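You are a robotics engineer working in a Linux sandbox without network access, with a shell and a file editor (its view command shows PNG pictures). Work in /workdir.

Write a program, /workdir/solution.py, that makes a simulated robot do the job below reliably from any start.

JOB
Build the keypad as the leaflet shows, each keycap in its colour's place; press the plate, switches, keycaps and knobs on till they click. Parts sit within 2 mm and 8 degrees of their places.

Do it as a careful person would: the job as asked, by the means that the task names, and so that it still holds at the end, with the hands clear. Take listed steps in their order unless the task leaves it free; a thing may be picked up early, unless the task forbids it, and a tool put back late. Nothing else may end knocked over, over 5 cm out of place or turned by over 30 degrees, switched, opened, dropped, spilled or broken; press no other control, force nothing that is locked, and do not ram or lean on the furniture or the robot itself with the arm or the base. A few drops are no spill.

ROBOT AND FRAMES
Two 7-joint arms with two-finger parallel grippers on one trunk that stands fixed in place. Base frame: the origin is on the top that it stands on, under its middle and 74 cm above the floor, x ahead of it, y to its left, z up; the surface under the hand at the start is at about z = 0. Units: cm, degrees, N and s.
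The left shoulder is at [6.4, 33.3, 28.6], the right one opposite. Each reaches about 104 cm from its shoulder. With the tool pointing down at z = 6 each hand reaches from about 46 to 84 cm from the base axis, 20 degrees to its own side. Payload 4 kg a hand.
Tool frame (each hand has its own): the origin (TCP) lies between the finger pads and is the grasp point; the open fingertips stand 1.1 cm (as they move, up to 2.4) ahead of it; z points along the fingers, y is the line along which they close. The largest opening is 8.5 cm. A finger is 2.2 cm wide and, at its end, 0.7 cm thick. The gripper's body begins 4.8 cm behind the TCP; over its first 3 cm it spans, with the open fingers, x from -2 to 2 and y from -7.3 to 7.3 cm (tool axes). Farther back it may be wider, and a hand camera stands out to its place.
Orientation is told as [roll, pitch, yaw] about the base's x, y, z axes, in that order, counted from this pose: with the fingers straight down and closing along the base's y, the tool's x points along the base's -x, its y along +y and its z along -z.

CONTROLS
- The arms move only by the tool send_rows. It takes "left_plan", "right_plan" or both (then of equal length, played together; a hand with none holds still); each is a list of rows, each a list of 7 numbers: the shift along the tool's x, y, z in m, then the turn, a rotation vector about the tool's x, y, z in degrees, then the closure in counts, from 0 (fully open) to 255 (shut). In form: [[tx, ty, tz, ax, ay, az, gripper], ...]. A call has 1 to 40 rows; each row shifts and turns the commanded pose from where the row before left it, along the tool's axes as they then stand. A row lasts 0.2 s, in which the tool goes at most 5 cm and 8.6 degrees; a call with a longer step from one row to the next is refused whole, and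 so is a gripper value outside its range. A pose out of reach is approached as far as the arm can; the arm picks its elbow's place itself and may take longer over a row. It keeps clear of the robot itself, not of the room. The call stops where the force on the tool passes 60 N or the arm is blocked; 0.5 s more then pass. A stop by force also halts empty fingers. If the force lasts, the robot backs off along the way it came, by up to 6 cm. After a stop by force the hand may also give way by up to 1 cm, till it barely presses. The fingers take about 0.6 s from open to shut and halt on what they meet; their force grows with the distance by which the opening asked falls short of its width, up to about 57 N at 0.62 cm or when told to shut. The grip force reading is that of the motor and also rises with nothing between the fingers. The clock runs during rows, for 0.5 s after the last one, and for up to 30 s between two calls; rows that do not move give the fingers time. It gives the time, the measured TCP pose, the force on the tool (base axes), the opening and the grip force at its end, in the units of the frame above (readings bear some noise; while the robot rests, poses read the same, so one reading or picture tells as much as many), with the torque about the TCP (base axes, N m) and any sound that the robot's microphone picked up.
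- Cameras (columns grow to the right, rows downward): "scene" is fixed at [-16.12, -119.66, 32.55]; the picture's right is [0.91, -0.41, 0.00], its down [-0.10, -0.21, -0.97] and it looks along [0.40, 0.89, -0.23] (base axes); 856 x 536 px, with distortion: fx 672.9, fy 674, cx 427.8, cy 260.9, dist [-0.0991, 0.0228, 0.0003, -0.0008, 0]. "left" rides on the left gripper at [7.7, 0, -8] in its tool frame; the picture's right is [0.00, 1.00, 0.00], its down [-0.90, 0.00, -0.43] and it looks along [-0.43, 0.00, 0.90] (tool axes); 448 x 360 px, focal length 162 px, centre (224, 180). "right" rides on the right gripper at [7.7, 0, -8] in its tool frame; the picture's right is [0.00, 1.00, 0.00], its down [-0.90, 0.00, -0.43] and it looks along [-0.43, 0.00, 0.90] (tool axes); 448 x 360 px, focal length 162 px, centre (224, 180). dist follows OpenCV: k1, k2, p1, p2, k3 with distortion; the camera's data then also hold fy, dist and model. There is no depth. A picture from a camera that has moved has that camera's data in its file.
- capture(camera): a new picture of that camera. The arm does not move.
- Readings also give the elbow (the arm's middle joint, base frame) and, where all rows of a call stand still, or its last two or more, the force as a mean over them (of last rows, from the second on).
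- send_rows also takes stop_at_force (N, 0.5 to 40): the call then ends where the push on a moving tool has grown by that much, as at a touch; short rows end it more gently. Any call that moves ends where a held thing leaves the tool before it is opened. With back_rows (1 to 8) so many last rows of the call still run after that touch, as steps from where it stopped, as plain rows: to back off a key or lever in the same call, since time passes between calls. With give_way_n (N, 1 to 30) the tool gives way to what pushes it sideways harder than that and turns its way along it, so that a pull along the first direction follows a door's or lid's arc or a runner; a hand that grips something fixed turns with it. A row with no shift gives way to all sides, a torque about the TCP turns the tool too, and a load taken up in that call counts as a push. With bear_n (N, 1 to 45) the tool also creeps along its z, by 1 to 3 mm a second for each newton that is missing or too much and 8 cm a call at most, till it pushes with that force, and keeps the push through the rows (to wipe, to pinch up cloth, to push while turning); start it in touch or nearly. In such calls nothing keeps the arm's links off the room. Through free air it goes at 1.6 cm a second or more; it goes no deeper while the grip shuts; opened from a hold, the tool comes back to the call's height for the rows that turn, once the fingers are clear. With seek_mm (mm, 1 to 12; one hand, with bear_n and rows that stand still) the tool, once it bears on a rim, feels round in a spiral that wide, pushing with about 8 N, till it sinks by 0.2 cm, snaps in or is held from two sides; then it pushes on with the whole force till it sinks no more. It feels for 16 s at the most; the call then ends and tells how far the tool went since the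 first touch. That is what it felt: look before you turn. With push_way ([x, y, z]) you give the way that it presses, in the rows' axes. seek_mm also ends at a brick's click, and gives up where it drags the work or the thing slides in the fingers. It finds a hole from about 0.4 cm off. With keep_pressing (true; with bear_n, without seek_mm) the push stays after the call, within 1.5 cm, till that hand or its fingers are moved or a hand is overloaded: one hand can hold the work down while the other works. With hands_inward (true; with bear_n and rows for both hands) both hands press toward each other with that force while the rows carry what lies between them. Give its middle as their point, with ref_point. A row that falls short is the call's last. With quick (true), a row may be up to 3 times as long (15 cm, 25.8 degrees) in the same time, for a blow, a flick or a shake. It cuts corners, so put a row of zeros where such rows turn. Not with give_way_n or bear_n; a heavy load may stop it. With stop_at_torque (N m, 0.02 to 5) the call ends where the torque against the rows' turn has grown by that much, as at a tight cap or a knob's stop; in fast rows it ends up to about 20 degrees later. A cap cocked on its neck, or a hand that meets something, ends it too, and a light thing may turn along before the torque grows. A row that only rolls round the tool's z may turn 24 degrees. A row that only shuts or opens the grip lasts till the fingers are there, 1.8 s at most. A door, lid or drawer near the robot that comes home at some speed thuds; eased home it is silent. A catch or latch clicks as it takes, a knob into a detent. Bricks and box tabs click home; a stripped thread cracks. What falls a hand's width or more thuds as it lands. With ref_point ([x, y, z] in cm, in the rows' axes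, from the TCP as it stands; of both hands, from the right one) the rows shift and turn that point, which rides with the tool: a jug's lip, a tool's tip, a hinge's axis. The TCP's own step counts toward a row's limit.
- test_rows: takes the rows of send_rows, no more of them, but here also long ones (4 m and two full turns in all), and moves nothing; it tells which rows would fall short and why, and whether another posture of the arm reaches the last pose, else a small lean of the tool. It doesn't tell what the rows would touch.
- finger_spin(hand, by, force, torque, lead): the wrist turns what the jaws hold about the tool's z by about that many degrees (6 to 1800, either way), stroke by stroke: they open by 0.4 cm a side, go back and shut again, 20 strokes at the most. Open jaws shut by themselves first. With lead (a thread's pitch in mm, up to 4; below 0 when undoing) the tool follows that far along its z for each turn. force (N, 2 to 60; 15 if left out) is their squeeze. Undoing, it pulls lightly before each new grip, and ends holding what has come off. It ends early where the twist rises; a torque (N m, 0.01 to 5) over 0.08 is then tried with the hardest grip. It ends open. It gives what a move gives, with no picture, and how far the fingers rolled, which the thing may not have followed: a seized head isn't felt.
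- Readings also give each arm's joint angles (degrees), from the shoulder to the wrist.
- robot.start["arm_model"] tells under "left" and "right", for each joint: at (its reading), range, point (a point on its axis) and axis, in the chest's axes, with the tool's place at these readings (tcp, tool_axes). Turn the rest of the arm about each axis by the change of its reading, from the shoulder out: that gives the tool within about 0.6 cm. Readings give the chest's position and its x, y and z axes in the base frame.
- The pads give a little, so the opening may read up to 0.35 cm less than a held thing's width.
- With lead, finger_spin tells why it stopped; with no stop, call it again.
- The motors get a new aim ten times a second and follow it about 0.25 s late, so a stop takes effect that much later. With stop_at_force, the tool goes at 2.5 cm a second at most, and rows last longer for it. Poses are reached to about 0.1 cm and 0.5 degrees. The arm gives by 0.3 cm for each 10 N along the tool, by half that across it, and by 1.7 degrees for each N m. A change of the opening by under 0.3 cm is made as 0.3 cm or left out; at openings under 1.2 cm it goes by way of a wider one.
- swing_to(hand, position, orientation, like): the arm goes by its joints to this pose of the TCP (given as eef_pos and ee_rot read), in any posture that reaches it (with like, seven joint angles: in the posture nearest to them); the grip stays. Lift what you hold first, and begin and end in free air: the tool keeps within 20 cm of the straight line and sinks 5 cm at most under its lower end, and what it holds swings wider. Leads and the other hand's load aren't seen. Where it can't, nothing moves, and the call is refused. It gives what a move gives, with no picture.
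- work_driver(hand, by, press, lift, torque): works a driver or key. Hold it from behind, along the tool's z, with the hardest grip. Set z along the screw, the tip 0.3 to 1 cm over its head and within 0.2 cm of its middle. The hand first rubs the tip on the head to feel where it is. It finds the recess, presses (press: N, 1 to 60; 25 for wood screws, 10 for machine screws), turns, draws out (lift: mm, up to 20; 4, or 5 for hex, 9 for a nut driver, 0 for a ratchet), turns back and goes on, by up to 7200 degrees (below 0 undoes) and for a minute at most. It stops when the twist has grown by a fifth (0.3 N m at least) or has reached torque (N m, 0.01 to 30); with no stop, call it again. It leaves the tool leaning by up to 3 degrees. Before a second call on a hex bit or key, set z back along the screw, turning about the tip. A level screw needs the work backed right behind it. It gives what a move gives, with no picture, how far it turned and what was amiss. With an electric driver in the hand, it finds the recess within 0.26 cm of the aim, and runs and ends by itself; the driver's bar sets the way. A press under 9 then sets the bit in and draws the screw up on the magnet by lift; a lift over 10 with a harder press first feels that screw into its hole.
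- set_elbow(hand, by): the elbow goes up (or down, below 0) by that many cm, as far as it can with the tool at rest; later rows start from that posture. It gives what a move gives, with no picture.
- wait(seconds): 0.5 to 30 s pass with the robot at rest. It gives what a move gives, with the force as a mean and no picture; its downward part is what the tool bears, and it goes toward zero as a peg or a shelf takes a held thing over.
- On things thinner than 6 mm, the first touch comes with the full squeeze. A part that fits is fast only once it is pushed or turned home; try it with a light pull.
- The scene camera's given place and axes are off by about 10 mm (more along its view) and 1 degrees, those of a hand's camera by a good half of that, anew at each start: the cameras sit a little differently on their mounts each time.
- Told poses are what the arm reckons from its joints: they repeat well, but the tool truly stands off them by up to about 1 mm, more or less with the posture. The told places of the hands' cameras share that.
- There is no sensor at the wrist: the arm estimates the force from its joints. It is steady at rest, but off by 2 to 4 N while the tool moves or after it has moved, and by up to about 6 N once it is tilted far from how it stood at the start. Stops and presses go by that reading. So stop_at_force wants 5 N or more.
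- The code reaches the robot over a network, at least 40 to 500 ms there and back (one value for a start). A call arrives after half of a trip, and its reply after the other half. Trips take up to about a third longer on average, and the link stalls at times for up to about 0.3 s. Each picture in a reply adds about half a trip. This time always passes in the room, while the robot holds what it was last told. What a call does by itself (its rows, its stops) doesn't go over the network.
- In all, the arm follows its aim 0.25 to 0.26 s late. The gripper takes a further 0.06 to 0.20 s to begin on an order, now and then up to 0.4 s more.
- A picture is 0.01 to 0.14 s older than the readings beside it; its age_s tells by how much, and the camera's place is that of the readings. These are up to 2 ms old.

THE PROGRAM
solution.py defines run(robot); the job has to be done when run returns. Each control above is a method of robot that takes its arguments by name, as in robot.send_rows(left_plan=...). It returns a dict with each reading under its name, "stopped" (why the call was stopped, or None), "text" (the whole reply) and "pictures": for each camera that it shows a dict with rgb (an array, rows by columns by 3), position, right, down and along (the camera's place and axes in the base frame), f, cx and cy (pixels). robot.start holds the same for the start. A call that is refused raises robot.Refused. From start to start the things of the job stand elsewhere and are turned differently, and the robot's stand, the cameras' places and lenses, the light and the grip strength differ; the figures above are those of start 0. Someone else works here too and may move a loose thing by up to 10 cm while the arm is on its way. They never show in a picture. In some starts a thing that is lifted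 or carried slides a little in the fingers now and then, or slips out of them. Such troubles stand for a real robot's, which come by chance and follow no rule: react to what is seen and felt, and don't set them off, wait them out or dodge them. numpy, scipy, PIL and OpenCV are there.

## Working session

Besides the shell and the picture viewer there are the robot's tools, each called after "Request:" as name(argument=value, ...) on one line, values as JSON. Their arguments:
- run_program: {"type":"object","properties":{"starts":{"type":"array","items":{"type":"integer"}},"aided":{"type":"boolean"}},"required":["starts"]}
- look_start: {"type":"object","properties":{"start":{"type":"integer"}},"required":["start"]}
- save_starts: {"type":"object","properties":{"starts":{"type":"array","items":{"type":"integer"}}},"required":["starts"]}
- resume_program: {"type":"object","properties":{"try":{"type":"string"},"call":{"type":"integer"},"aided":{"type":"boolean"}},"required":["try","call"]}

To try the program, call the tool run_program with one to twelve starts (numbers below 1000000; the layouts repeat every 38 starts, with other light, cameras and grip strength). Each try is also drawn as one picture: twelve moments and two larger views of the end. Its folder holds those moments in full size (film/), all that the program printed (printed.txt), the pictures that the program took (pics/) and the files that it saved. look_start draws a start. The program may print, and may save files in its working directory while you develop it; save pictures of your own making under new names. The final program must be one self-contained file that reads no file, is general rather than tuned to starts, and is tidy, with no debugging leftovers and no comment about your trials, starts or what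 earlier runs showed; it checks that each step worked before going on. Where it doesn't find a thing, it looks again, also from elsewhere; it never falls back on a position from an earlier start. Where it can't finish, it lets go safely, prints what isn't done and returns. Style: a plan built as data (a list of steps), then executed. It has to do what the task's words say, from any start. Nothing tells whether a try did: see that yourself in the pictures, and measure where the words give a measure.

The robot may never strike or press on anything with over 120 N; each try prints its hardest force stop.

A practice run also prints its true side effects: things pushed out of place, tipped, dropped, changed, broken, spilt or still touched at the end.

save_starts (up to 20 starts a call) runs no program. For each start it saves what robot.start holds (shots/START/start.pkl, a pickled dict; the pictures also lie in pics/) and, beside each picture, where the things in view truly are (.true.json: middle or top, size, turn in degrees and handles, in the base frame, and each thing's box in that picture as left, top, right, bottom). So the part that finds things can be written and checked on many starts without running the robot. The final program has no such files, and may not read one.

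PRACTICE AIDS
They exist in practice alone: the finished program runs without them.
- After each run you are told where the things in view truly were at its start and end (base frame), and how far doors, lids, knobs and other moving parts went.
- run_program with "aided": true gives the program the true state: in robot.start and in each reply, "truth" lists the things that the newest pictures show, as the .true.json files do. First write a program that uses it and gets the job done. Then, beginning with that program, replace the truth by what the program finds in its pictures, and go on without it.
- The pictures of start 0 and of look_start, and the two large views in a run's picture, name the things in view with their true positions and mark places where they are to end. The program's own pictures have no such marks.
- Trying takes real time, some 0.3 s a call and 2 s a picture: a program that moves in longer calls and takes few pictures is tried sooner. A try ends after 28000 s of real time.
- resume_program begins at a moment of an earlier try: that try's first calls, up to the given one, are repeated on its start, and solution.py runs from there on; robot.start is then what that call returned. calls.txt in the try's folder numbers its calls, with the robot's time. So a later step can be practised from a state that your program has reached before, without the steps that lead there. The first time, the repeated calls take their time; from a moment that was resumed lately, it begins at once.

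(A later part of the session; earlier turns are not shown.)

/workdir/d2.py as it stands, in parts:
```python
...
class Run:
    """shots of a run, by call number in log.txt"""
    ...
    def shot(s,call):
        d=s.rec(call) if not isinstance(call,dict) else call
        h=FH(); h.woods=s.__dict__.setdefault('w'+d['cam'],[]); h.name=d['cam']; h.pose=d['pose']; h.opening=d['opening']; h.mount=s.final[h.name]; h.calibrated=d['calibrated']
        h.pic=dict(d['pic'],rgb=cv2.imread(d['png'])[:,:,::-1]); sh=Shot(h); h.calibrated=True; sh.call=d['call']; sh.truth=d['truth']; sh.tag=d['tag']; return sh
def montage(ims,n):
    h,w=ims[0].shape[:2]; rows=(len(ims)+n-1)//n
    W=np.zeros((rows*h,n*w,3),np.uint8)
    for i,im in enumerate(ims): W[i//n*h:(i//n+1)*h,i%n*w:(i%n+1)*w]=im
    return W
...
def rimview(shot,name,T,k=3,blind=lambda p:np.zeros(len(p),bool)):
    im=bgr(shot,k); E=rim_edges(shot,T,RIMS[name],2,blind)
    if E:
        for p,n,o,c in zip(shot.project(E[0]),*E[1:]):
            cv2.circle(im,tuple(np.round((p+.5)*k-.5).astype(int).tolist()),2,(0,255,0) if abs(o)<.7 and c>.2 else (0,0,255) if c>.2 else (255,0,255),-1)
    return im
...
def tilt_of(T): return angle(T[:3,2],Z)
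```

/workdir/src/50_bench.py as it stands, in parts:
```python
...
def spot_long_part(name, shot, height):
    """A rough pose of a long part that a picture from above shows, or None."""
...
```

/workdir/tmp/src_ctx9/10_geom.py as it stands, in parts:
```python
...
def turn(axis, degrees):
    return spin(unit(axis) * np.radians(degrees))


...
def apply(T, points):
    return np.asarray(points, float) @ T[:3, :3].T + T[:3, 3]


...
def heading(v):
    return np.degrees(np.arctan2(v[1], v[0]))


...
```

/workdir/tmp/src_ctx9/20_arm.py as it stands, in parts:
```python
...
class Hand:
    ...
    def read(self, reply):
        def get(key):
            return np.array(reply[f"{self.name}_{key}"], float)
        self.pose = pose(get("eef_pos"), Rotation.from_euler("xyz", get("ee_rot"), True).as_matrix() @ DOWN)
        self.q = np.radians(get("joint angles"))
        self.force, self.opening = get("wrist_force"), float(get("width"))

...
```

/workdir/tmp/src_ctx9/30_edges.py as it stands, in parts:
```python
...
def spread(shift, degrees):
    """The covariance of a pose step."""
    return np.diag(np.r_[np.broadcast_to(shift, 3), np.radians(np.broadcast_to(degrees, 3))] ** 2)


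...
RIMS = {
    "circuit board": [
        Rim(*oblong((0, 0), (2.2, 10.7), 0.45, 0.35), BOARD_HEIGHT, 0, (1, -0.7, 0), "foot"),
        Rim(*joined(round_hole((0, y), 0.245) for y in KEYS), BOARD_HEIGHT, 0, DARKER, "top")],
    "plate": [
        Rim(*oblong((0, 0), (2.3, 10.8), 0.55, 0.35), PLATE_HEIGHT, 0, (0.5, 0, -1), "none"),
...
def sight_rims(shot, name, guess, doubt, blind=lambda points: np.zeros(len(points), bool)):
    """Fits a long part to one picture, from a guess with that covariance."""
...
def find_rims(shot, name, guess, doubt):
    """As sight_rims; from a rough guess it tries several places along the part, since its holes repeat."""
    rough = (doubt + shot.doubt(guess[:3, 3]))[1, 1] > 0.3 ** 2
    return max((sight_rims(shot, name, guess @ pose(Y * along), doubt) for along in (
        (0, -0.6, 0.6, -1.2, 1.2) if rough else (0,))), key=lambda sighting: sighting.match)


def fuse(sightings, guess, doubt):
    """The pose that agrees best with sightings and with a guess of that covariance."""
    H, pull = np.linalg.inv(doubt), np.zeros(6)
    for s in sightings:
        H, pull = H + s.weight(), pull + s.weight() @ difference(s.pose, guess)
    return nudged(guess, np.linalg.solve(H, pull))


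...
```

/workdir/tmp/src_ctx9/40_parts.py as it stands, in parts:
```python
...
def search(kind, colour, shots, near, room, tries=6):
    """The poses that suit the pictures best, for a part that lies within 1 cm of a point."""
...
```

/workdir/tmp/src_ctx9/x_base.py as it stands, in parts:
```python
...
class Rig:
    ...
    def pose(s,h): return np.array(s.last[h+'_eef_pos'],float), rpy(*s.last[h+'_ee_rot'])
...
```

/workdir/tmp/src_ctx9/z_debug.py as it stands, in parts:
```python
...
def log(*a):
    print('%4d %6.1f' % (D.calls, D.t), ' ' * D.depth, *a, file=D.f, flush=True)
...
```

```bash
cd /workdir && cat src/20_arm.py
```

```text
# ---------------------------------------------------------------- the arms

def tip_reach(opening):
    """How far the fingertips stand ahead of the TCP: the fingers swing on 5.7 cm links."""
    return 2.45 - 5.715 + np.sqrt(5.715 ** 2 - (opening / 2 - 0.485) ** 2)


def mirrored(points):
    return np.vstack([points, points * (1, -1, 1)])


def thickness(depth):
    """How thick a finger is, so far back from its tip."""
    return 0.75 + 0.35 * depth


@functools.lru_cache(None)
def finger_points(opening):
    """Points on both finger pads, in the tool frame."""
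    x, across, depth = skin((-1.1, 0, 0), (1.1, 1, 3.2), 0.4).T
    return mirrored(np.c_[x, opening / 2 + across * thickness(depth), tip_reach(opening) - depth])


@functools.lru_cache(None)
def palm_points(opening):
    """Points on the gripper behind the pads, its fittings and the hand's camera, in the tool frame."""
    tip, inner = tip_reach(opening), opening / 2
    pivot, joint = np.array([0, 3.06, -8.3]), np.array([0, inner + 2.52, tip - 5.1])
    knuckle = pivot + 3.18 * turn(X, -56.2) @ unit(joint - pivot)
    bars = [np.linspace(a, b, 7)[:, None] + skin((-1.4, -0.45, -0.45), (1.4, 0.45, 0.45), 1.4)
            for a, b in ((pivot, knuckle), (knuckle, joint), (joint, np.array([0, inner + 1.4, tip - 3.6])))]
    links = np.vstack([*np.vstack(bars), skin((-2.0, inner, -8.0), (2.0, inner + 1.4, tip - 3.8), 1.0)])
    return np.vstack([mirrored(links), skin((-3.8, -4.2, -14.2), (3.8, 4.2, -8.0), 2.1),
                      skin((-5.5, -2.0, -11.0), (-3.8, 2.0, -8.0), 1.4),
                      skin((3.8, -5.0, -17.0), (7.6, 5.0, -14.2), 1.7),
                      skin((6.6, -1.4, -10.6), (9.8, 1.4, -7.3), 1.1)])


def facing(yaw, lean=0.0, side=0.0):
    """The tool's axes with its camera toward the heading yaw, and the wrist leaning away from the camera."""
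    return turn(Z, yaw + 180) @ turn(Y, lean) @ turn(X, side) @ DOWN


NOTHING = np.empty((0, 3))
EYE = np.array([7.7, 0.0, -8.0])        # the hand's camera in the tool frame
SIGHTS = np.array([turn(Y, -ahead) @ turn(X, aside) @ Z for ahead, aside in (    # clear of the open fingers
    (48, 0), (28, 0), (10, 0), (-8, 0), (-6, 32), (-6, -32), (16, 30), (16, -30))])
STANCES = np.array([facing(yaw, lean, side) for yaw in range(0, 360, 15)
                    for lean in (-25, -12, 0, 12, 25) for side in (-15, 0, 15)])


class Chain:
    """The kinematics of one arm; joint angles are in radians."""

    MARGIN = np.radians([8, 8, 8, 2.0, 20, 8, 10])
    SPAN = (25.3, 72.6)         # how near to and how far from the shoulder the wrist works

    def __init__(self, model, chest):
        self.at = np.radians(model["at"])
        self.low, self.high = np.radians(model["range"]).T
        self.limits = self.low + self.MARGIN, self.high - self.MARGIN
        self.points = np.array(model["point"]) + chest
        self.axes = unit(model["axis"])
        self.tool = pose(np.array(model["tcp"]) + chest,
                         Rotation.from_matrix(np.array(model["tool_axes"]).T).as_matrix())
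        self.shoulder = np.r_[self.points[0, :2], self.points[1, 2]]
        self.upper = np.linalg.norm(self.points[3] - self.points[1])
        self.fore = np.linalg.norm(self.points[5] - self.points[3])
        self.hand = np.linalg.norm(self.tool[:3, 3] - self.points[5])
        _, _, axes = self.forward(np.zeros(7))
        self.sense = np.sign(axes.sum(1))       # each joint's way round, with the arm upright

    def forward(self, q):
        """The tool's pose, and a point and the direction of each joint's axis."""
        R, t = np.eye(3), np.zeros(3)
        points, axes = np.empty((7, 3)), np.empty((7, 3))
        for i, (point, axis) in enumerate(zip(self.points, self.axes)):
            points[i], axes[i] = R @ point + t, R @ axis
            R = R @ spin(axis * (q[i] - self.at[i]))
            t = points[i] - R @ point
        return pose(t, R) @ self.tool, points, axes

    def step(self, q, T, free=np.ones(7)):
        """The smallest change of the free joints toward a pose, and the error before it."""
        now, points, axes = self.forward(q)
        J = np.vstack([np.cross(axes, now[:3, 3] - points).T / 100, axes.T]) * free
        error = difference(T, now) * (0.01, 0.01, 0.01, 1, 1, 1)
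        return q + J.T @ np.linalg.solve(J @ J.T + 1e-6 * np.eye(6), error), np.linalg.norm(error)

    def comfortable(self, q):
        """Clear of the joints' ends, and of a straight elbow or wrist."""
        inside = np.all(q > self.limits[0]) and np.all(q < self.limits[1])
        return inside and q[3] > np.radians(16) and q[5] > np.radians(11)

    def solve(self, T):
        """A comfortable posture for a pose, or None. Where the hand's roll runs out, the elbow swings aside."""
        q = self.posture(T, 0)
        if q is not None and abs(q[6]) > self.limits[1][6]:
            others = [self.posture(T, swivel) for swivel in (16, -16)]
            q = min(others, key=lambda q: np.inf if q is None else abs(q[6]))
        return q if q is not None and self.comfortable(q) else None

    def posture(self, T, swivel):
        """The elbow-up posture for a pose, with the upper arm rolled by swivel, or None."""
        reach = T[:3, 3] - self.hand * T[:3, 2] - self.shoulder
        span = np.linalg.norm(reach)
        bend = (span ** 2 - self.upper ** 2 - self.fore ** 2) / (2 * self.upper * self.fore)
        if not np.cos(self.high[3]) < bend < 0.98:
            return None
        bend, roll = np.arccos(bend), np.radians(swivel)
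        out, side = self.fore * np.sin(bend) * np.array([np.cos(roll), np.sin(roll)])
        level = np.linalg.norm(reach[:2])
        if abs(side) >= level:
            return None
        pan = np.arctan2(reach[1], reach[0]) - np.arcsin(side / level)
        lift = (np.arctan2(np.sqrt(level ** 2 - side ** 2), reach[2])
                - np.arctan2(out, self.upper + self.fore * np.cos(bend)))
        W = (spin(Z * pan) @ spin(Y * lift) @ spin(Z * roll) @ spin(Y * bend)).T @ T[:3, :3] @ turn(Z, 180)
        q = self.sense * [pan, lift, roll, bend, np.arctan2(W[1, 2], W[0, 2]),
                          np.arccos(np.clip(W[2, 2], -1, 1)), np.arctan2(W[2, 1], -W[2, 0])]
        for _ in range(8):
            q, error = self.step(q, T, np.array([1, 1, 0, 1, 1, 1, 1]))
            if error < 2e-4:
                return q
        return None

    def span(self, T):
        return np.linalg.norm(T[:3, 3] - self.hand * T[:3, 2] - self.shoulder)

    def within(self, T):
        """T, drawn in or out where it would take the wrist out of its reach."""
        reach = T[:3, 3] - self.hand * T[:3, 2] - self.shoulder
        level = np.sqrt(max(np.clip(np.linalg.norm(reach), *self.SPAN) ** 2 - reach[2] ** 2, 1.0))
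        return shifted(T, unit(reach * (1, 1, 0)) * (level - np.linalg.norm(reach[:2])))

    def raised(self, T, height):
        return T if T[2, 3] >= height else self.within(shifted(T, Z * (height - T[2, 3])))

    def follow(self, q, poses, bend=7):
        """The postures in which the arm runs through poses, or None where it can't with the wrist bent so much."""
        postures, side = [], np.sign(q[5])
        for T in poses:
            for _ in range(3):
                q, error = self.step(q, T)
            if error > 1e-3 or np.any((q < self.low + 0.01) | (q > self.high - 0.01)) or side * q[5] < np.radians(bend):
                return None
            postures.append(q)
        return postures

    def approach(self, *poses):
        """A posture in the first of poses, from which the arm can go on straight through the others if any can."""
        q = self.solve(poses[-1])
        back = [T for A, B in zip(poses[::-1], poses[-2::-1]) for T in between(A, B, 1.0)]
        way = None if q is None else self.follow(q, back)
        return way[-1] if way else self.solve(poses[0])

    def sweep(self, start, end):
        """The postures on the way by the joints from one to another, and the tool's poses in them."""
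        postures = np.linspace(start, end, int(np.abs(end - start).max() / np.radians(2.5)) + 2)
        return postures, [self.forward(q)[0] for q in postures]

    def links(self, q):
        """The shoulder, elbow, wrist and flange."""
        _, points, _ = self.forward(q)
        return self.shoulder, points[3], points[5], points[6]


def between(A, B, step, degrees=7.5):
    """Poses on the straight way from A (left out) to B."""
    distance, turned = apart(A, B)
    count = max(1, int(np.ceil(max(distance / step, turned / degrees))))
    return [nudged(A, difference(B, A) * (i + 1) / count) for i in range(count)]


class Hand:
    """One arm with its gripper and camera."""

    LINK = 5.0          # the radius of the arm's links
    BERTH = 0.8         # how much wider the robot takes its own body to be
    WIDE = 8.5          # the largest opening

    def __init__(self, robot, name, park, sounds):
        self.robot, self.name, self.park, self.sounds = robot, name, park, sounds
        self.chain = Chain(robot.start["arm_model"][name], np.array(robot.start["chest position"]))
        self.read(robot.start)
        self.aim = self.pose            # the commanded pose
        self.counts = 0
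        self.load = NOTHING             # points on what it holds, in the tool frame
        self.mount = np.eye(4)          # the camera's true pose in the frame of its told one
        self.calibrated = False
        self.woods = []                 # the tone of the wood in each picture of its camera
        self.chance = np.random.default_rng(0)

    def read(self, reply):
        def get(key):
            return np.array(reply[f"{self.name}_{key}"], float)
        self.pose = pose(get("eef_pos"), Rotation.from_euler("xyz", get("ee_rot"), True).as_matrix() @ DOWN)
        self.q = np.radians(get("joint angles"))
        self.force, self.opening = get("wrist_force"), float(get("width"))

    def call(self, control, **arguments):
        try:
            reply = control(**arguments)
        except self.robot.Refused as refusal:
            raise Refusal(str(refusal)) from refusal
        self.sounds += re.findall("snap|click|pop", " ".join(re.findall("^heard.*", reply["text"], re.MULTILINE)))
        return reply

    def picture(self):
        return self.call(self.robot.capture, camera=self.name)["pictures"][self.name]

    def body(self, parked=False):
        """The arm as obstacles for the other one."""
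        T, q = (self.park, self.chain.solve(self.park)) if parked else (self.pose, self.q)
        joints = self.chain.links(q)
        return [Box(T, (-6.5, -8.3, -17), (11, 8.3, 3.5))] + [
            rod(a, b, self.LINK + self.BERTH) for a, b in zip(joints, joints[1:])]

    def gaps(self, T, q, room, opening=None):
        """How far the room is from the finger pads with their load, from the rest of the hand, and from the arm."""
        opening = round(self.opening if opening is None else opening, 1)
        shoulder, elbow, wrist, flange = self.chain.links(q)
        arm = np.vstack([np.linspace(shoulder, elbow, 9)[4:], np.linspace(elbow, wrist, 10),
                         np.linspace(wrist, flange, 7)])
        return np.array([room.gap(apply(T, np.vstack([finger_points(opening), self.load]))),
                         room.gap(apply(T, palm_points(opening))), room.gap(arm, self.LINK + 2) - self.LINK])

    def miss(self, T):
        """How far the fingertips or the load stand from where T would have them."""
        points = np.vstack([Z * tip_reach(self.opening), self.load])
        return np.linalg.norm(apply(self.pose, points) - apply(T, points), axis=1).max()

    def move(self, control, aim, **arguments):
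        """Makes a call that takes the commanded pose to aim; tells why it stopped, if it did."""
        reply = self.call(control, **arguments)
        self.read(reply)
        stopped = reply["stopped"] or (f"the {self.name} arm falls short" if "out of reach" in reply["text"] else None)
        self.aim = self.pose if stopped else aim
        if stopped and "left the tool" in stopped:
            raise Trouble("it slips out of the fingers")
        return stopped

    def send(self, poses, **options):
        """Runs one row for each pose; tells why it stopped, if it did."""
        for first in range(0, len(poses), 40):
            some = poses[first:first + 40]
            steps = [inverse(A) @ B for A, B in zip([self.aim] + some, some)]
            rows = [[*np.r_[T[:3, 3] / 100, np.degrees(rotvec(T[:3, :3]))].tolist(), self.counts] for T in steps]
            stopped = self.move(self.robot.send_rows, some[-1], **{f"{self.name}_plan": rows}, **options)
            if stopped:
                return stopped
        return None

    def land(self, stopped):
        """Ends a move through free air. The arm lands a little at random, so its aim is learnt by halves."""
        if stopped:
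            raise (Bump if "force" in stopped else Trouble)(stopped)
        distance, turned = apart(self.pose, self.aim)
        share = 1.0 if distance > 0.2 or turned > 0.8 else 0.5
        self.aim = nudged(self.aim, share * difference(self.pose, self.aim))

    def run(self, poses):
        self.land(self.send(poses + poses[-1:]))

    def swing(self, q):
        """Goes to a posture by the joints; in halves where that is too much for one call."""
        _, way = self.chain.sweep(self.q, q)
        places = np.array([T[:3, 3] for T in way])
        bow = np.linalg.norm(places - np.linspace(places[0], places[-1], len(way)), axis=1).max()
        if bow < 15 and places[:, 2].min() > places[(0, -1), 2].min() - 3.5:
            orientation = Rotation.from_matrix(way[-1][:3, :3] @ DOWN).as_euler("xyz", True)
            with contextlib.suppress(Refusal):
                self.land(self.move(self.robot.swing_to, way[-1], hand=self.name, position=places[-1].tolist(),
                                    orientation=orientation.tolist(), like=np.degrees(q).tolist()))
                return
        if np.abs(q - self.q).max() < np.radians(40):
            self.line(way[-1], 3.0)
            return
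        half = (self.q + q) / 2
        self.swing(half)
        if np.abs(self.q - half).max() > np.radians(30):
            raise Trouble(f"the {self.name} arm takes another posture")
        self.swing(q)

    def line(self, T, step=2.0):
        self.run(between(self.aim, T, step))

    def reach(self, T, tolerance, step=1.0):
        """Goes straight to T, and lands again until it stands within the tolerance."""
        self.line(T, step)
        for _ in range(4):
            if self.miss(T) < tolerance:
                break
            self.run([shifted(T, 0.3 * Z), T])
        if self.miss(T) > tolerance + 0.2:
            raise Trouble(f"the {self.name} hand falls short of its aim")

    def feel(self, T, force, step):
        """Goes straight toward T until it touches something. Tells whether it did."""
        return self.send(between(self.aim, T, step) + [T], stop_at_force=force) is not None

    def bear(self, force, **options):
        """Pushes straight down with a force."""
        return self.send([self.aim] * 6, bear_n=force, push_way=(-self.aim[2, :3]).tolist(), **options)

    def ease(self):
        """Ends a push by stages, so as not to pull: it has taken the commanded pose deeper than the tool."""
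        for _ in range(5):
            if self.force[2] < 5:
                break
            self.bear(float(min(max(self.force[2] / 3, 2), 20)))
        self.aim = self.pose

    def grip(self, opening):
        counts = int(np.clip(round(255 * (1 - opening / self.WIDE)), 0, 255))
        if counts != self.counts:
            self.counts = counts
            self.send([self.aim])

    @property
    def holds(self):
        """Whether something keeps the fingers wider than they are asked to be."""
        return self.opening > self.WIDE * (1 - self.counts / 255) + 0.07

    def pinch(self, width, least):
        """Shuts the fingers gently on a thing of that width at the most. Tells whether they hold it."""
        for opening in np.arange(width - 0.25, least - 0.3, -0.3):
            self.grip(opening)
            if self.holds:
                return self.opening < width + 0.5
        return False

    def clear(self, postures, way, room, need):
        return all(np.all(self.gaps(way[i], postures[i], room) >= need) for i in self.chance.permutation(len(way)))

    def detour(self, starts, ends, room, need):
        """Postures that lead by the joints from one of starts to one of ends, or None. It grows two trees."""
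        def free(a, b):
            return self.clear(*self.chain.sweep(a, b), room, need)

        def nearest(tree, q):
            return min(tree, key=lambda branch: np.linalg.norm(branch[-1] - q))

        trees = [[q] for q in starts], [[q] for q in ends]
        for k, scatter in enumerate(np.radians(np.linspace(5, 50, 500))):
            aim = starts[0] + (ends[0] - starts[0]) * self.chance.uniform() + self.chance.normal(0, scatter, 7)
            aim = np.clip(aim * (1, 1, 0.2, 1, 1, 1, 1), *self.chain.limits)
            branch = nearest(trees[k % 2], aim)
            via = branch[-1] + (aim - branch[-1]) * min(1, self.chance.uniform(0.3, 3) / np.abs(aim - branch[-1]).max())
            if free(branch[-1], via):
                trees[k % 2].append(branch + [via])
                out, back = (nearest(tree, via) for tree in trees)
                if free(out[-1], back[-1]):
                    stations = out + back[::-1]
                    for i in range(len(stations) - 2, 0, -1):
                        if free(stations[i - 1], stations[i + 1]):
                            del stations[i]
                    return stations
        return None

    def route(self, room, goal, q_goal, margin=0.5):
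        """A way to goal that is clear of the room, or None.

        It goes straight to a pose, on by the joints through some postures, and then straight to goal.
        """
        spare = self.gaps(goal, q_goal, room)
        if spare.min() < -0.3:
            return None
        need = np.minimum(margin, np.minimum(self.gaps(self.aim, self.q, room), spare) - 0.1)
        if np.abs(q_goal - self.q).max() < np.radians(50):
            way = between(self.aim, goal, 1.0, 4.0)
            postures = self.chain.follow(self.q, way)
            if postures and np.abs(postures[-1] - q_goal).max() < 0.25 and self.clear(postures, way, room, need):
                return self.aim, [self.q]
        ups, downs = [], []         # the poses over both ends, their postures, and the gaps to keep from there on
        for height in (7.5, 9.0, 12.0, 16.0, 21.0, 27.0):
            for ends, T, q in ((ups, self.aim, self.q), (downs, goal, q_goal)):
                way = between(T, self.chain.raised(T, height), 1.5)
                postures = self.chain.follow(q, way, min(18, np.degrees(abs(q[5])) - 3))    # lest the wrist flips
                if postures and self.clear(postures, way, room, need):
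                    gaps = np.minimum(margin + 0.8, self.gaps(way[-1], postures[-1], room))
                    ends.append((way[-1], postures[-1], gaps - 0.1))
            if ups and downs:
                (top, up, gaps), (_, down, other_gaps) = ups[-1], downs[-1]
                if self.clear(*self.chain.sweep(up, down), room, np.minimum(gaps, other_gaps)):
                    return top, [up, down]
        both = ups, downs = ups or [(self.aim, self.q, need)], downs or [(goal, q_goal, need)]
        need = np.minimum(*(max((gaps for *_, gaps in ends), key=sum) for ends in both)) - 0.1
        stations = self.detour(*([q for _, q, gaps in ends if np.all(gaps > need)] for ends in both), room, need)
        return stations and (next(top for top, up, _ in ups if up is stations[0]), stations)

    def travel(self, room, goal, *onward):
        """Goes to goal, into a posture from which it can go on straight through the onward poses."""
        q_goal = self.chain.approach(goal, *onward)
        route = None if q_goal is None else self.route(room, goal, q_goal)
        if route is None:
            raise Refusal(f"the {self.name} hand finds no free way")
        top, stations = route
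        if self.miss(top) > 0.3:
            self.line(top, 3.0)
            if np.abs(self.q - stations[0]).max() > 0.3:
                self.travel(room, goal, *onward)
                return
        for q in stations[1:]:
            self.swing(q)
        if self.miss(goal) > 0.3 or apart(self.pose, goal)[1] > 1:
            self.line(goal, 3.0)

    def viewpoints(self, target, distance, cost, room, blinds):
        """Rated poses clear of the room from which the camera sees target past the blinds, the best first.

        cost(ways, stances) rates the unit vectors from target to the camera, and the tool's axes.
        """
        stances = np.repeat(STANCES, len(SIGHTS), 0)
        ways = -np.einsum("nij,nj->ni", stances, np.tile(SIGHTS, (len(STANCES), 1)))
        turned = degrees_of((np.einsum("nij,ij->n", stances, self.aim[:3, :3]) - 1) / 2)
        ranges = np.array([1.0, 1.12, 1.25, 1.45, 1.7])[:, None]
        rating = cost(ways, stances) + 0.2 * turned + 0.35 * degrees_of(-stances[:, 2, 2]) + 40 * ranges
        eyes = target + distance * ranges[..., None] * ways
        spans = np.linalg.norm(eyes - stances @ (EYE + self.chain.hand * Z) - self.chain.shoulder, axis=-1)
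        rating[(spans < self.chain.SPAN[0]) | (spans > self.chain.SPAN[1])] = np.inf
        order = np.argsort(rating, None)[:np.isfinite(rating).sum()]
        for first in range(0, min(len(order), 6000), 300):
            k, i = np.unravel_index(order[first:first + 300], rating.shape)
            places = eyes[k, i] - stances[i] @ EYE
            axis = places[:, None] - np.array([-1, 6, 12, 22, 31])[:, None] * stances[i, None, :, 2]
            free = (room.distance(axis, 6) > (1.5, 3.5, 4.5, 5.5, 5.5)).all(1)
            sight = target + np.linspace(0.15, 1, 12)[:, None] * (eyes[k, i] - target)[:, None]
            for n in np.flatnonzero(free & (blinds.distance(sight) > 0.6).all(1)):
                T = pose(places[n], stances[i[n]])
                q = self.chain.solve(T)
                bent = q is not None and q[5] > np.radians(20)
                if bent and min(self.gaps(T, q, room, opening).min() for opening in (self.WIDE, 2.0)) > 0.6:
                    yield rating[k[n], i[n]], T
```

```bash
cd /workdir && cat > t62.py <<'EOF'
import glob,re,sys
for f in sorted(glob.glob('runs/*/log.txt')):
    n=f.split('/')[1]
    if int(n[:3])<int(sys.argv[1]): continue
    L=open(f).read().splitlines()
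    i=[k for k,l in enumerate(L) if '=========== circuit' in l]; j=[k for k,l in enumerate(L) if '=========== plate' in l]
    if not i: continue
    S=L[i[0]:j[0] if j else i[0]+60]
    out=[]; on=False
    for l in S:
        t=l[12:].strip()
        if t.startswith('take ') and 'open' in t and '->' in t: out.append(t.split()[1][0]+' '+re.search(r'-> \[ ?(\S+) +(\S+).*?\] (y\S+ l\S+)',t).group(2)+' '+re.search(r'-> \[.*?\] (y\S+ l\S+)',t).group(1))
        if t.startswith('aim_at'): on=True
        if on and t.startswith('measure ='): out.append('m'+re.sub(r' +',' ',re.search(r'moved (\[.*?\])',t).group(1)))
        if on and t.startswith('feel'): out.append('F'+re.sub(r' +',' ',re.search(r'off (\[.*?\])',t).group(1)))
        if 'seek' in t: out.append('SEEK')
        if 'TROUBLE' in t: out.append('TROUBLE'); break
    print(n[:3],n[9:].ljust(2),' '.join(out)[:220])
EOF
./py t62.py 21
```

```text
021 1  l -42.96 y-90 l15 m[-0.04 0.01 -0.03 0.08 0.67 -0.04] F[-0. 0.01 0.29] m[-0.01 -0.01 0.11 0.24 -0.07 0.01]
021 2  l -43. y-90 l15 m[ 0.06 0.06 0.05 0.13 -0.62 0.09] F[ 0.01 -0.02 0.26] m[ 0. -0.03 0.16 0.57 0.17 0.02]
021 23 l -42.89 y-90 l15 m[-0.02 0.03 0.04 0.58 1.45 -0.55] F[0.01 0.01 0.19] m[-0.02 -0.01 0.11 0.59 0.32 -0.37]
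021 3  l -42.98 y-90 l15 m[-0.05 0.02 -0.09 -0.27 -0.41 0.08] F[0.05 0.02 0.18] m[ 0.04 0.06 0.19 0.34 -0.27 -0.03]
021 4  l -43.09 y-90 l15 m[0.01 0.04 0.07 0.77 0.4 0.04] F[-0.01 -0. 0.33] m[ 0.01 -0.03 0.15 0.79 0.53 0.01]
021 5  l -42.96 y-90 l15 m[ 0.06 0.01 0.1 0.34 -1.94 0.43] F[ 0.01 -0. 0.48] SEEK m[0.01 0.05 0.11 0.16 1.92 0.03]
021 6  l -42.96 y-90 l15 m[-0. 0.02 -0.03 0.09 -0.39 -0.03] F[ 0.06 -0.01 0.2 ] m[ 0.06 -0. 0.14 0.08 0.3 -0.09]
021 7  l -43. y-90 l15 m[-0.03 0.02 0.04 0.19 1.42 0.33] F[0.01 0.02 0.34] m[-0.02 0.02 0.13 0.37 -0.3 -0.04]
023 11 l -42.91 y-90 l15 m[ 0. -0.01 0.04 0.31 -0.41 -0.03] F[0.04 0.02 0.32] m[ 0.03 -0.01 0.18 0.48 0.12 -0.02]
023 13 l -42.95 y-90 l15 m[ 0.05 -0.02 0.04 0.16 -1.9 0.11] F[ 0.04 -0.02 0.47] m[ 0.04 -0.01 0.11 0.48 1.03 -0.3 ]
023 16 l -42.99 y-90 l15 m[ 0.05 0.01 0.14 0.31 -1.27 -0.03] F[ 0.04 -0. 0.35] m[ 0.06 0. 0.1 0.03 -0.74 -0.14]
023 2  l -43.01 y-90 l15 m[ 0.02 -0.02 0.07 0.06 -0.04 -0.44] F[ 0.03 -0.02 0.26] m[ 0.04 -0.01 0.17 0.44 0.26 -0.06]
023 3  l -43. y-90 l15 m[-0.03 -0.01 0.06 0.36 0.51 0.17] F[ 0.02 -0. 0.23] m[ 0. -0. 0.18 0.57 0.31 -0.17]
023 5  l -42.95 y-90 l15 m[ 0.04 0.02 0. 0.09 -0.85 -0.07] F[0.02 0.01 0.41] m[ 0.04 -0.04 0.14 0.5 1.86 -0.24]
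023 6  l -42.97 y-90 l15 m[0.03 0.03 0.02 0.13 0.04 0.49] F[0. 0.01 0.24] m[ 0.01 -0. 0.15 0.58 -0.14 0.05]
023 8  l -42.93 y-90 l15 m[ 0.03 0.03 0.04 0.55 -0.97 0.19] F[0.05 0. 0.25] m[ 0.01 -0.01 0.09 0.43 0.22 -0. ]
026 10 l -42.96 y-90 l15 m[ 0.05 0. 0.08 0.12 -1.94 0.16] F[ 0. -0.02 0.36] m[ 0.03 -0. 0.12 0.22 -0.33 -0.14]
026 11 l -42.92 y-90 l15 m[-0.01 -0.01 0.11 0.39 -0.04 0.01] F[ 0.02 -0.01 0.37] m[ 0. 0. 0.19 0.79 -0.15 0.06] TROUBLE
026 12 l -43.03 y-90 l15 m[ 0.01 -0.03 0.11 0.01 -0.31 -0.01] F[ 0.02 -0.03 0.36] m[ 0.04 0.02 0.1 -0.22 0.1 -0.28]
026 13 l -42.96 y-90 l15 m[ 0.06 0.02 0.01 0.07 -1.08 0.02] F[ 0.03 -0.02 0.28] m[ 0.06 -0.03 0.09 0.37 -0.05 0.15]
026 14 l -43.05 y-90 l15 m[ 0.03 -0. 0.04 0.4 -1.07 0.02] F[-0.01 0.02 0.26] m[ 0.02 -0.02 0.14 0.67 -0.78 -0.12]
026 15 l -43.03 y-90 l15 m[-0.07 -0.01 -0.02 0.25 0.33 -0.07] F[-0.01 -0. 0.22] m[ 0.03 -0.03 0.09 0.34 -0.22 0.1 ]
026 17 l -42.94 y-90 l15 m[-0.04 -0.04 0.05 0.18 0.06 -0. ] F[ 0. -0.03 0.21] m[ 0.02 -0. 0.07 0.42 -0.79 -0.04]
026 18 l -42.96 y-90 l15 TROUBLE
026 3  l -42.99 y-90 l15 m[-0.05 -0.01 0.01 0.13 -0.1 0.02] F[ 0.01 -0.02 0.56] SEEK m[-0.04 0.09 0.22 0.52 0.47 -0.01]
026 8  l -42.92 y-90 l15 m[ 0.03 0.05 0.03 0.06 -0.86 0.12] F[ 0.03 -0.01 0.21] m[ 0.04 0. 0.11 0.44 -0.48 0.17]
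026 9  l -43.04 y-90 l15 TROUBLE
028 11 l -42.92 y-90 l15 m[-0.01 -0.01 -0.17 2.08 0.14 -0.17] F[ 0.03 -0. 0.41] m[ 0.01 -0.01 0.19 0.76 0.11 -0.07] TROUBLE
028 14 l -43.05 y-90 l15 m[ 0.05 0. 0.09 0.3 -1.4 0.13] F[ 0. -0.04 0.4 ] m[ 0.01 -0.02 0.14 0.64 0.6 -0.08]
028 18 l -42.97 y-90 l15 m[-0.02 -0.04 0.06 0.35 0.22 -0.44] F[0.02 0.07 0.4 ] m[ 0.03 0.03 0.18 0.4 1.37 -0.07]
028 19 l -43.01 y-90 l15 m[ 0.05 0.01 0.02 0.21 -1.08 -0.01] F[0.04 0.01 0.27] m[ 0.02 -0.01 0.14 0.2 1.21 -0.16]
028 2  l -43. y-90 l15 m[ 0.04 -0.04 0.05 0.4 -1.01 0.48] F[ 0.05 -0.01 0.3 ] m[ 0.01 0. 0.17 0.62 1.09 -0.11]
028 20 l -43. y-90 l15 m[ 0.04 -0.02 0.08 0.27 -0.33 0.66] F[ 0.05 -0.02 0.25] m[ 0.03 -0.01 0.12 0.17 -1.1 0.04]
028 21 l -42.99 y-90 l15 m[ 0.04 0. 0.14 0.02 -2.21 -0.01] F[0.03 0.01 0.38] m[ 0.04 -0.03 0.09 -0.14 -3.69 -0.07]
028 25 l -43.06 y-90 l15 m[ 0.01 0.05 -0.04 0.57 0.36 -0.1 ] F[-0.01 0.03 0.14] m[-0.02 -0.01 0.07 -0.26 -0.69 0.07]
028 33 l -37.76 y90 l-5 m[-0.03 0.02 0.05 0.58 1.95 0.05] F[-0.02 -0.01 0.35] m[-0.03 0.07 0.15 0.69 -0.03 -0.01] TROUBLE
028 8  l -42.92 y-90 l15 m[ 0.04 0.03 -0.05 -0.16 0.28 0.01] F[ 0.01 -0.02 0.17] m[ 0.02 -0.03 0.09 0.62 -1.56 0.32]
029 18 l -42.97 y-90 l15 m[-0.01 -0.01 -0.04 0.46 -0.48 -0.18] F[0.03 0.02 0.37] m[ 0.04 0.01 0.19 0.35 1.45 -0.11]
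029 20 l -43.01 y-90 l15 m[ 0.05 -0.03 0.11 0.22 -0.57 -0.03] F[ 0.02 -0.02 0.21] m[ 0.03 0.01 0.09 0.13 0.65 -0.15]
029 22 l -43.03 y-90 l15 m[ 0.03 -0.01 0.04 0.16 -0.62 0.05] F[ 0. -0.04 0.3 ] m[ 0.02 -0.04 0.11 0.52 -0.16 -0.23]
029 24 l -44.04 y-90 l15 m[ 0.03 0.01 -0.04 0.2 0.39 -0.01] F[-0.01 0.02 0.23] m[-0.01 0.03 0.15 -0.18 0.45 -0.06]
029 26 l -43.01 y-90 l15 m[ 0.03 -0.01 0.05 0.23 -0.9 0.05] F[-0.03 -0.04 0.56] SEEK m[-0.05 0.06 0.07 0.2 -0.66 0.08]
029 27 l -42.94 y-90 l15 m[-0.04 0.01 0.06 0.12 0.39 -0.01] F[-0.02 -0.02 0.25] m[-0. -0.02 0.07 0.15 0.08 0.07]
029 28 l -42.97 y-90 l15 m[ 0.04 0.05 0. 0.4 -1.15 0.01] F[-0.02 0.02 0.45] m[ 0.03 0.02 0.09 -0.21 -1.43 0.02]
029 29 l -42.99 y-90 l15 m[-0.01 -0.01 0.08 0.18 -0.45 -0.46] F[-0.02 -0.02 0.34] m[ 0.02 -0.01 0.1 -0.31 -4.25 0.01]
029 30 l -43.05 y-90 l15 m[-0.06 0.02 0.06 0.43 0.13 -0.06] F[0.02 0.04 0.56] SEEK m[-0.02 0.07 0.15 0.38 1.19 -0.09]
029 33 l -37.76 y90 l-5 m[-0.03 -0.03 0.03 0.1 1.1 0.07] F[-0.04 -0.01 0.27] m[-0.03 0.08 0.12 0.61 -0.25 -0.02]
031 0  l -43.02 y-90 l15 m[ 0.04 0.01 0.04 0.05 -0.71 -0. ] F[ 0.01 -0. 0.27] m[ 0.05 -0.05 0.11 0.44 -0.82 -0.28]
031 1  l -42.95 y-90 l15 m[-0.04 0.01 0.05 0.24 0.02 -0.05] F[0.06 0.01 0.53] SEEK m[ 0.1 0.03 0.07 0.23 -0.31 0.32]
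031 20 l -43. y-90 l15 m[ 0.03 -0.05 0.14 0.28 -1.04 0.03] F[ 0.08 -0.04 0.37] m[ 0.04 -0. 0.1 -0.03 -2.45 0.05]
031 31 l -41.76 y-90 l10 m[-0.02 -0.02 0.08 -0.02 0.87 0.05] F[-0.01 -0.02 0.27] m[-0. -0.01 0.15 0.43 -0.95 0.08]
031 32 l -42.94 y-90 l15 m[ 0.09 -0.02 0.14 0.21 -2.59 -0.1 ] F[ 0.05 -0. 0.34] m[ 0.02 0.01 0.12 0.19 -1.19 -0.01]
031 34 l -42.96 y-90 l15 m[-0.03 -0.04 0.1 0.17 1.08 -0.08] F[-0.01 -0.02 0.35] m[ 0. -0. 0.19 0.58 0.56 -0.22]
031 35 l -42.91 y-90 l15 m[ 0.02 0.01 0. 0.16 0.29 -0.01] F[ 0.03 -0. 0.27] m[ 0.02 -0.03 0.1 0.47 -0.41 0.31]
031 36 l -42.92 y-90 l15 m[-0. 0.02 0.01 0.13 -0.85 0.42] F[ 0. -0.03 0.49] SEEK m[-0.07 -0.12 0.12 0.77 -1.42 0.21]
031 37 l -42.95 y-90 l15 m[ 0.08 0.02 0.09 0.23 -1.12 -0.05] F[ 0.04 -0.01 0.6 ] SEEK m[ 0.09 0.07 0.19 0.62 0.83 -0.04]
031 4  l -43.07 y-90 l15 TROUBLE
033 40 l -43. y-90 l15 m[ 0.01 0.02 0.12 0.39 -1.16 0.5 ] F[0.06 0.02 0.32] m[ 0.01 -0.01 0.11 0.05 -0.17 -0.02]
033 41 l -43.13 y-90 l15 m[-0.02 0.05 0.1 0.51 -0.13 0. ] F[0.05 0.03 0.47] SEEK m[-0.05 0.06 0.16 0.38 0.09 -0.04]
033 43 l -43.05 y-90 l15 m[-0.04 0.14 -0.03 0.27 0.57 -0.08] F[0.01 0.12 0.21] m[ 0. -0.02 0.13 -0.33 2.19 0.09]
033 44 l -42.96 y-90 l15 m[-0.02 -0.03 0.02 0.09 1.28 -0.09] F[0.02 0.01 0.31] m[ 0.02 0.02 0.15 0.28 0.57 -0.05]
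033 45 l -43.04 y-90 l15 m[-0.05 0.02 0.09 0.1 1.36 -0.57] F[-0.01 -0. 0.33] m[-0.01 -0.02 0.19 0.33 -0.41 0. ]
033 46 l -43.01 y-90 l15 m[ 0.05 0.01 0.11 0.41 0.47 -0.3 ] F[-0.03 -0.02 0.28] m[ 0. -0.03 0.08 0.15 0.22 0.21]
033 54 l -43. y-90 l15 m[ 0.05 -0. 0.13 0.26 -0.12 0.02] F[ 0.02 -0.02 0.31] m[ 0.01 -0.06 0.14 0.65 -0.38 0.01]
033 58 l -42.89 y-90 l15 m[-0. 0. 0.09 0.07 -0.68 0.01] F[0.01 0. 0.59] SEEK TROUBLE
033 61 l -43. y-90 l15 m[ 0.02 0. 0.1 0.25 -0.67 -0.09] F[ 0.05 -0.06 0.27] m[ 0.05 -0.04 0.1 0.49 -0.32 0.23]
033 69 l -41.99 y-90 l15 m[-0.07 0.03 -0.03 0.1 0.5 -0.04] F[0.02 0.04 0.21] m[ 0. -0.01 0.16 0.79 0.35 -0.31]
```

```bash
cd /workdir && cat > t63.py <<'EOF'
# data set of close looks at long parts
from d2 import *
import os
out=[]
for d in sorted(glob.glob('runs/*/shots.pkl')):
    n=d.split('/')[1]
    if int(n[:3])<21: continue
    try: r=Run(n)
    except Exception as e: print(n,'skip',e); continue
    groups=[]
    for i,s in enumerate(r.S):
        if s['tag'].startswith(('inspect circuit','inspect plate')):
            if groups and groups[-1][-1]==i-1 and r.S[i-1]['tag']==s['tag']: groups[-1].append(i)
            else: groups.append([i])
    for g in groups:
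        tag=r.S[g[0]]['tag']; name='plate' if 'plate' in tag else 'circuit board'
        T=[t for i in g for t in r.S[i]['truth'] if t['name'] in ('switch plate' if name=='plate' else 'keypad circuit board',)]
        if not T: continue
        t=T[-1]
        usual=abs(t['centre'][0]-31.3)<.3 and not t.get('tilt')
        if not usual or len(g)>2: print(n,[r.S[i]['call'] for i in g][:9],tag[8:],t['centre'],t.get('yaw'),t.get('tilt'))
EOF
./py t63.py | cut -c1-170 | awk '{k=$1; c[k]++; if (c[k]<=3) print}'
```

```text
026_start11 [90, 92] circuit board [ 21.67 -42.94   2.38] [21.7, -43.0, 3.5] -90.0 0
026_start18 [78, 80, 82, 84, 86] circuit board [ 28.15 -41.01   2.18] [29.1, -35.5, 3.3] -93.0 11
028_start11 [88, 90] circuit board [ 21.66 -42.93   2.37] [21.7, -43.0, 3.5] -90.0 0
028_start18 [105, 107, 109, 111, 113, 115, 117, 119, 121] plate [ 27.81 -43.81   2.26] [29.6, -49.8, 2.5] -90.0 2
028_start33 [86, 88] circuit board [ 21.62 -37.81   2.38] [21.7, -38.0, 3.5] -90.0 0
031_start1 [106, 108] plate [ 27.53 -42.94   2.23] [27.7, -42.7, 2.8] -88.0 20
031_start4 [78, 80, 82, 84, 86] circuit board [ 27.62 -43.1    2.19] [28.8, -39.1, 3.7] -90.0 3
033_start58 [92, 94] circuit board [ 21.63 -42.9    2.2 ] [21.1, -43.0, 3.8] -87.0 2
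033_start58 [100, 102] circuit board [ 21.44 -44.64   3.84] [21.1, -43.0, 3.8] -87.0 2
033_start58 [111, 113] circuit board [ 21.41 -43.78   4.25] [21.1, -43.0, 3.8] -87.0 2
```

```bash
cd /workdir && cat > t64.py <<'EOF'
from d2 import *
cases=[('033_start58',(92,94),'circuit board',(21.63,-42.9,2.2),0),('033_start58',(100,102),'circuit board',(21.63,-42.9,2.2),0),('033_start58',(111,113),'circuit board',(21.63,-42.9,2.2),0),('033_start58',(123,125),'circuit board',(21.63,-42.9,2.2),0),
('026_start18',(78,80),'circuit board',(28.15,-41.01,2.18),0),('026_start18',(84,86),'circuit board',None,82),
('028_start18',(105,107),'plate',(27.81,-43.81,2.26),0),('028_start18',(111,113),'plate',None,109),('031_start1',(106,108),'plate',(27.53,-42.94,2.23),0),
('031_start4',(78,80),'circuit board',(27.62,-43.1,2.19),0),('031_start4',(84,86),'circuit board',None,82),('026_start11',(90,92),'circuit board',(21.67,-42.94,2.38),0)]
def load():
    out=[]
    for n,calls,name,g,high in cases:
        r=Run(n); [r.shot(d) for d in r.S[:8]]
        S=[r.shot(c) for c in calls]
        t=[t for s in S for t in s.truth if t['name'] in ('switch plate' if name=='plate' else 'keypad circuit board',)][-1]
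        G=pose(g) if g else spot_long_part(name,r.shot(high),2.0)
        out.append((n,calls,name,S,G,g is None,t))
    return out
def show(name,T):
    c=apply(T,Z*(1.3 if name!='plate' else .26)); return '%s y%.1f t%.1f'%(c,heading(T[:3,0]),tilt_of(T))
if __name__=='__main__':
    ims=[]
    for n,calls,name,S,G,rough,t in load():
        doubt=spread((1, 1, 0.8), (4, 10, 2)) if rough else spread((0.3, 0.3, 0.2), (1, 1, 1.5))
        t0=time.time(); ss=[find_rims(s,name,G,doubt) for s in S]
        print(n,calls,t['centre'],t['yaw']+90,t['tilt'],'|',[(show(name,s.pose),round(s.match,2)) for s in ss],'%.2fs'%(time.time()-t0))
        ims.append(cv2.resize(rimview(S[1],name,ss[1].pose,2),None,fx=.5,fy=.5,interpolation=cv2.INTER_AREA))
    cv2.imwrite('tmp/a.png',montage(ims,4))
EOF
./py t64.py | sed 's/np.float64//g'
```

```text
033_start58 (92, 94) [21.1, -43.0, 3.8] 3.0 2 | [('[ 21.26 -44.53   5.25] y-0.2 t12.9', (0.6)), ('[ 21.39 -45.16   5.16] y0.9 t9.7', (0.55))] 0.13s
033_start58 (100, 102) [21.1, -43.0, 3.8] 3.0 2 | [('[ 21.09 -44.72   5.41] y-1.4 t18.3', (0.57)), ('[ 21.36 -43.18   5.71] y1.2 t10.8', (0.64))] 0.13s
033_start58 (111, 113) [21.1, -43.0, 3.8] 3.0 2 | [('[ 21.62 -42.44   3.71] y-0.4 t3.0', (0.48)), ('[ 21.71 -42.77   3.67] y-0.6 t3.2', (0.47))] 0.13s
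033_start58 (123, 125) [21.1, -43.0, 3.8] 3.0 2 | [('[ 21.7  -42.43   3.59] y-0.6 t3.6', (0.46)), ('[ 21.55 -42.55   4.34] y-0.3 t1.5', (0.46))] 0.13s
026_start18 (78, 80) [29.1, -35.5, 3.3] -3.0 11 | [('[ 28.07 -41.72   4.08] y-3.2 t5.6', (0.11)), ('[ 28.93 -42.38   3.54] y-2.9 t5.5', (0.38))] 0.14s
026_start18 (84, 86) [29.1, -35.5, 3.3] -3.0 11 | [('[ 29.11 -35.43   3.33] y-1.9 t11.0', (0.83)), ('[ 29.08 -35.39   3.34] y-1.9 t11.8', (0.88))] 0.15s
028_start18 (105, 107) [29.6, -49.8, 2.5] 0.0 2 | [('[ 28.13 -43.08   2.4 ] y0.3 t0.3', (0.19)), ('[ 27.85 -43.54   2.36] y0.3 t0.9', (0.24))] 0.17s
028_start18 (111, 113) [29.6, -49.8, 2.5] 0.0 2 | [('[ 29.58 -49.84   2.45] y0.2 t3.4', (1.0)), ('[ 29.58 -49.84   2.47] y0.1 t2.2', (1.0))] 0.19s
031_start1 (106, 108) [27.7, -42.7, 2.8] 2.0 20 | [('[ 27.76 -42.63   2.8 ] y0.4 t19.7', (0.97)), ('[ 27.73 -42.59   2.77] y0.2 t20.4', (1.0))] 0.17s
031_start4 (78, 80) [28.8, -39.1, 3.7] 0.0 3 | [('[ 27.88 -43.54   3.21] y0.6 t5.1', (0.1)), ('[ 26.87 -44.79   3.67] y-0.7 t2.2', (0.13))] 0.14s
031_start4 (84, 86) [28.8, -39.1, 3.7] 0.0 3 | [('[ 28.75 -39.23   3.68] y0.2 t3.8', (0.96)), ('[ 28.78 -39.21   3.63] y0.1 t3.1', (0.89))] 0.15s
026_start11 (90, 92) [21.7, -43.0, 3.5] 0.0 0 | [('[ 21.71 -42.89   3.67] y0.1 t0.6', (0.87)), ('[ 21.69 -42.99   3.92] y0.0 t1.4', (0.83))] 0.14s
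```

```bash
cd /workdir && cat > t65.py <<'EOF'
from t64 import *
def locate(name, shots, guess):
    doubt = spread((0.25, 0.3, 0.25), (1, 4, 1))
    starts = [guess @ pose((x, y, 0), turn(Z, yaw)) for x in (0,-.6,.6) for y in (0, -0.7, 0.7) for yaw in (0, -3, 3)]
    best, found = 0, None
    for shot in shots:
        T = max((sight_rims(shot, name, start, doubt) for start in starts), key=lambda s: s.match).pose
        sightings = [sight_rims(s, name, T, spread(0.15, (1, 2, 1))) for s in shots]
        m = np.mean([s.match for s in sightings])
        if m > best: best, found = m, fuse([s for s in sightings if s.match > 0.5], T, spread(1, 10))
    return found, best
L=load()
for con in [(1,-.7,0),(.6,-1,.4),(.8,-1,.2),(1,-1,0)]:
    RIMS['circuit board'][0].contrast=con; print(con)
    for n,calls,name,S,G,rough,t in L:
        if name=='plate' and con[1]!=-.7: continue
        t0=time.time(); T,m=locate(name,S,G)
        print('  ',n,calls,t['centre'],t['yaw']+90,t['tilt'],'|',T is not None and show(name,T),'%.2f %.2fs'%(m,time.time()-t0))
EOF
./py t65.py | sed 's/np.float64//g'
```

```text
(1, -0.7, 0)
   033_start58 (92, 94) [21.1, -43.0, 3.8] 3.0 2 | [ 21.1  -42.86   3.87] y2.7 t2.2 0.81 0.73s
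   033_start58 (100, 102) [21.1, -43.0, 3.8] 3.0 2 | [ 21.12 -42.85   3.92] y2.9 t1.5 0.79 0.73s
   033_start58 (111, 113) [21.1, -43.0, 3.8] 3.0 2 | [ 21.12 -42.99   3.89] y2.8 t2.0 0.77 0.73s
   033_start58 (123, 125) [21.1, -43.0, 3.8] 3.0 2 | [ 21.1  -43.     3.85] y2.8 t2.2 0.80 0.73s
   026_start18 (78, 80) [29.1, -35.5, 3.3] -3.0 11 | [ 28.98 -39.58   3.5 ] y-2.1 t8.9 0.63 0.73s
   026_start18 (84, 86) [29.1, -35.5, 3.3] -3.0 11 | [ 29.08 -35.41   3.34] y-1.9 t11.6 0.85 0.72s
   028_start18 (105, 107) [29.6, -49.8, 2.5] 0.0 2 | [ 26.57 -45.06   2.4 ] y0.2 t1.3 0.51 0.92s
   028_start18 (111, 113) [29.6, -49.8, 2.5] 0.0 2 | [ 29.58 -49.84   2.46] y0.1 t2.4 1.00 0.95s
   031_start1 (106, 108) [27.7, -42.7, 2.8] 2.0 20 | [ 27.75 -42.61   2.79] y0.4 t19.9 1.00 1.01s
   031_start4 (78, 80) [28.8, -39.1, 3.7] 0.0 3 | [ 28.83 -41.32   3.75] y0.0 t3.5 0.72 0.76s
   031_start4 (84, 86) [28.8, -39.1, 3.7] 0.0 3 | [ 28.78 -39.22   3.65] y0.1 t3.1 0.93 0.77s
   026_start11 (90, 92) [21.7, -43.0, 3.5] 0.0 0 | [ 21.69 -42.92   3.82] y0.1 t1.0 0.85 0.77s
(0.6, -1, 0.4)
   033_start58 (92, 94) [21.1, -43.0, 3.8] 3.0 2 | [ 21.13 -42.86   3.85] y2.7 t1.8 1.00 0.76s
   033_start58 (100, 102) [21.1, -43.0, 3.8] 3.0 2 | [ 21.11 -42.85   3.87] y2.8 t1.8 0.99 0.77s
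   033_start58 (111, 113) [21.1, -43.0, 3.8] 3.0 2 | [ 21.16 -43.     3.81] y2.8 t1.7 0.97 0.76s
   033_start58 (123, 125) [21.1, -43.0, 3.8] 3.0 2 | [ 21.11 -43.     3.81] y2.7 t1.9 0.99 0.78s
   026_start18 (78, 80) [29.1, -35.5, 3.3] -3.0 11 | [ 28.97 -39.58   3.51] y-2.1 t9.4 0.65 0.80s
   026_start18 (84, 86) [29.1, -35.5, 3.3] -3.0 11 | [ 29.07 -35.4    3.35] y-1.9 t12.2 0.91 0.77s
   031_start4 (78, 80) [28.8, -39.1, 3.7] 0.0 3 | [ 28.82 -41.32   3.79] y0.1 t3.4 0.74 0.78s
   031_start4 (84, 86) [28.8, -39.1, 3.7] 0.0 3 | [ 28.79 -39.21   3.65] y0.1 t3.4 0.94 0.78s
   026_start11 (90, 92) [21.7, -43.0, 3.5] 0.0 0 | [ 21.7  -42.91   3.53] y0.1 t0.4 0.93 0.91s
(0.8, -1, 0.2)
   033_start58 (92, 94) [21.1, -43.0, 3.8] 3.0 2 | [ 21.13 -42.86   3.85] y2.8 t1.8 1.00 1.03s
   033_start58 (100, 102) [21.1, -43.0, 3.8] 3.0 2 | [ 21.12 -42.85   3.88] y2.8 t1.7 0.99 0.85s
   033_start58 (111, 113) [21.1, -43.0, 3.8] 3.0 2 | [ 21.16 -42.99   3.82] y2.8 t1.7 0.97 0.78s
   033_start58 (123, 125) [21.1, -43.0, 3.8] 3.0 2 | [ 21.12 -43.     3.82] y2.8 t1.8 0.99 0.78s
   026_start18 (78, 80) [29.1, -35.5, 3.3] -3.0 11 | [ 29.19 -39.58   3.38] y-2.6 t3.1 0.65 0.77s
   026_start18 (84, 86) [29.1, -35.5, 3.3] -3.0 11 | [ 29.07 -35.4    3.35] y-1.8 t12.3 0.92 0.76s
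   031_start4 (78, 80) [28.8, -39.1, 3.7] 0.0 3 | [ 28.8  -41.32   3.78] y0.1 t3.1 0.73 0.77s
   031_start4 (84, 86) [28.8, -39.1, 3.7] 0.0 3 | [ 28.78 -39.21   3.65] y0.1 t3.4 0.95 0.76s
   026_start11 (90, 92) [21.7, -43.0, 3.5] 0.0 0 | [ 21.69 -42.91   3.54] y0.1 t0.3 0.94 0.77s
(1, -1, 0)
   033_start58 (92, 94) [21.1, -43.0, 3.8] 3.0 2 | [ 21.13 -42.85   3.85] y2.8 t1.8 1.00 0.79s
   033_start58 (100, 102) [21.1, -43.0, 3.8] 3.0 2 | [ 21.12 -42.85   3.89] y2.8 t1.7 0.99 0.79s
   033_start58 (111, 113) [21.1, -43.0, 3.8] 3.0 2 | [ 21.17 -42.99   3.83] y2.8 t1.8 0.97 0.78s
   033_start58 (123, 125) [21.1, -43.0, 3.8] 3.0 2 | [ 21.12 -42.99   3.83] y2.8 t1.6 0.99 0.80s
   026_start18 (78, 80) [29.1, -35.5, 3.3] -3.0 11 | [ 29.2  -39.57   3.38] y-2.6 t3.3 0.65 0.81s
   026_start18 (84, 86) [29.1, -35.5, 3.3] -3.0 11 | [ 29.07 -35.4    3.35] y-1.8 t12.3 0.92 0.81s
   031_start4 (78, 80) [28.8, -39.1, 3.7] 0.0 3 | [ 28.82 -41.32   3.79] y0.1 t3.4 0.73 0.83s
   031_start4 (84, 86) [28.8, -39.1, 3.7] 0.0 3 | [ 28.79 -39.21   3.64] y0.1 t3.3 0.94 0.78s
   026_start11 (90, 92) [21.7, -43.0, 3.5] 0.0 0 | [ 21.69 -42.9    3.56] y0.1 t0.2 0.93 0.79s
```

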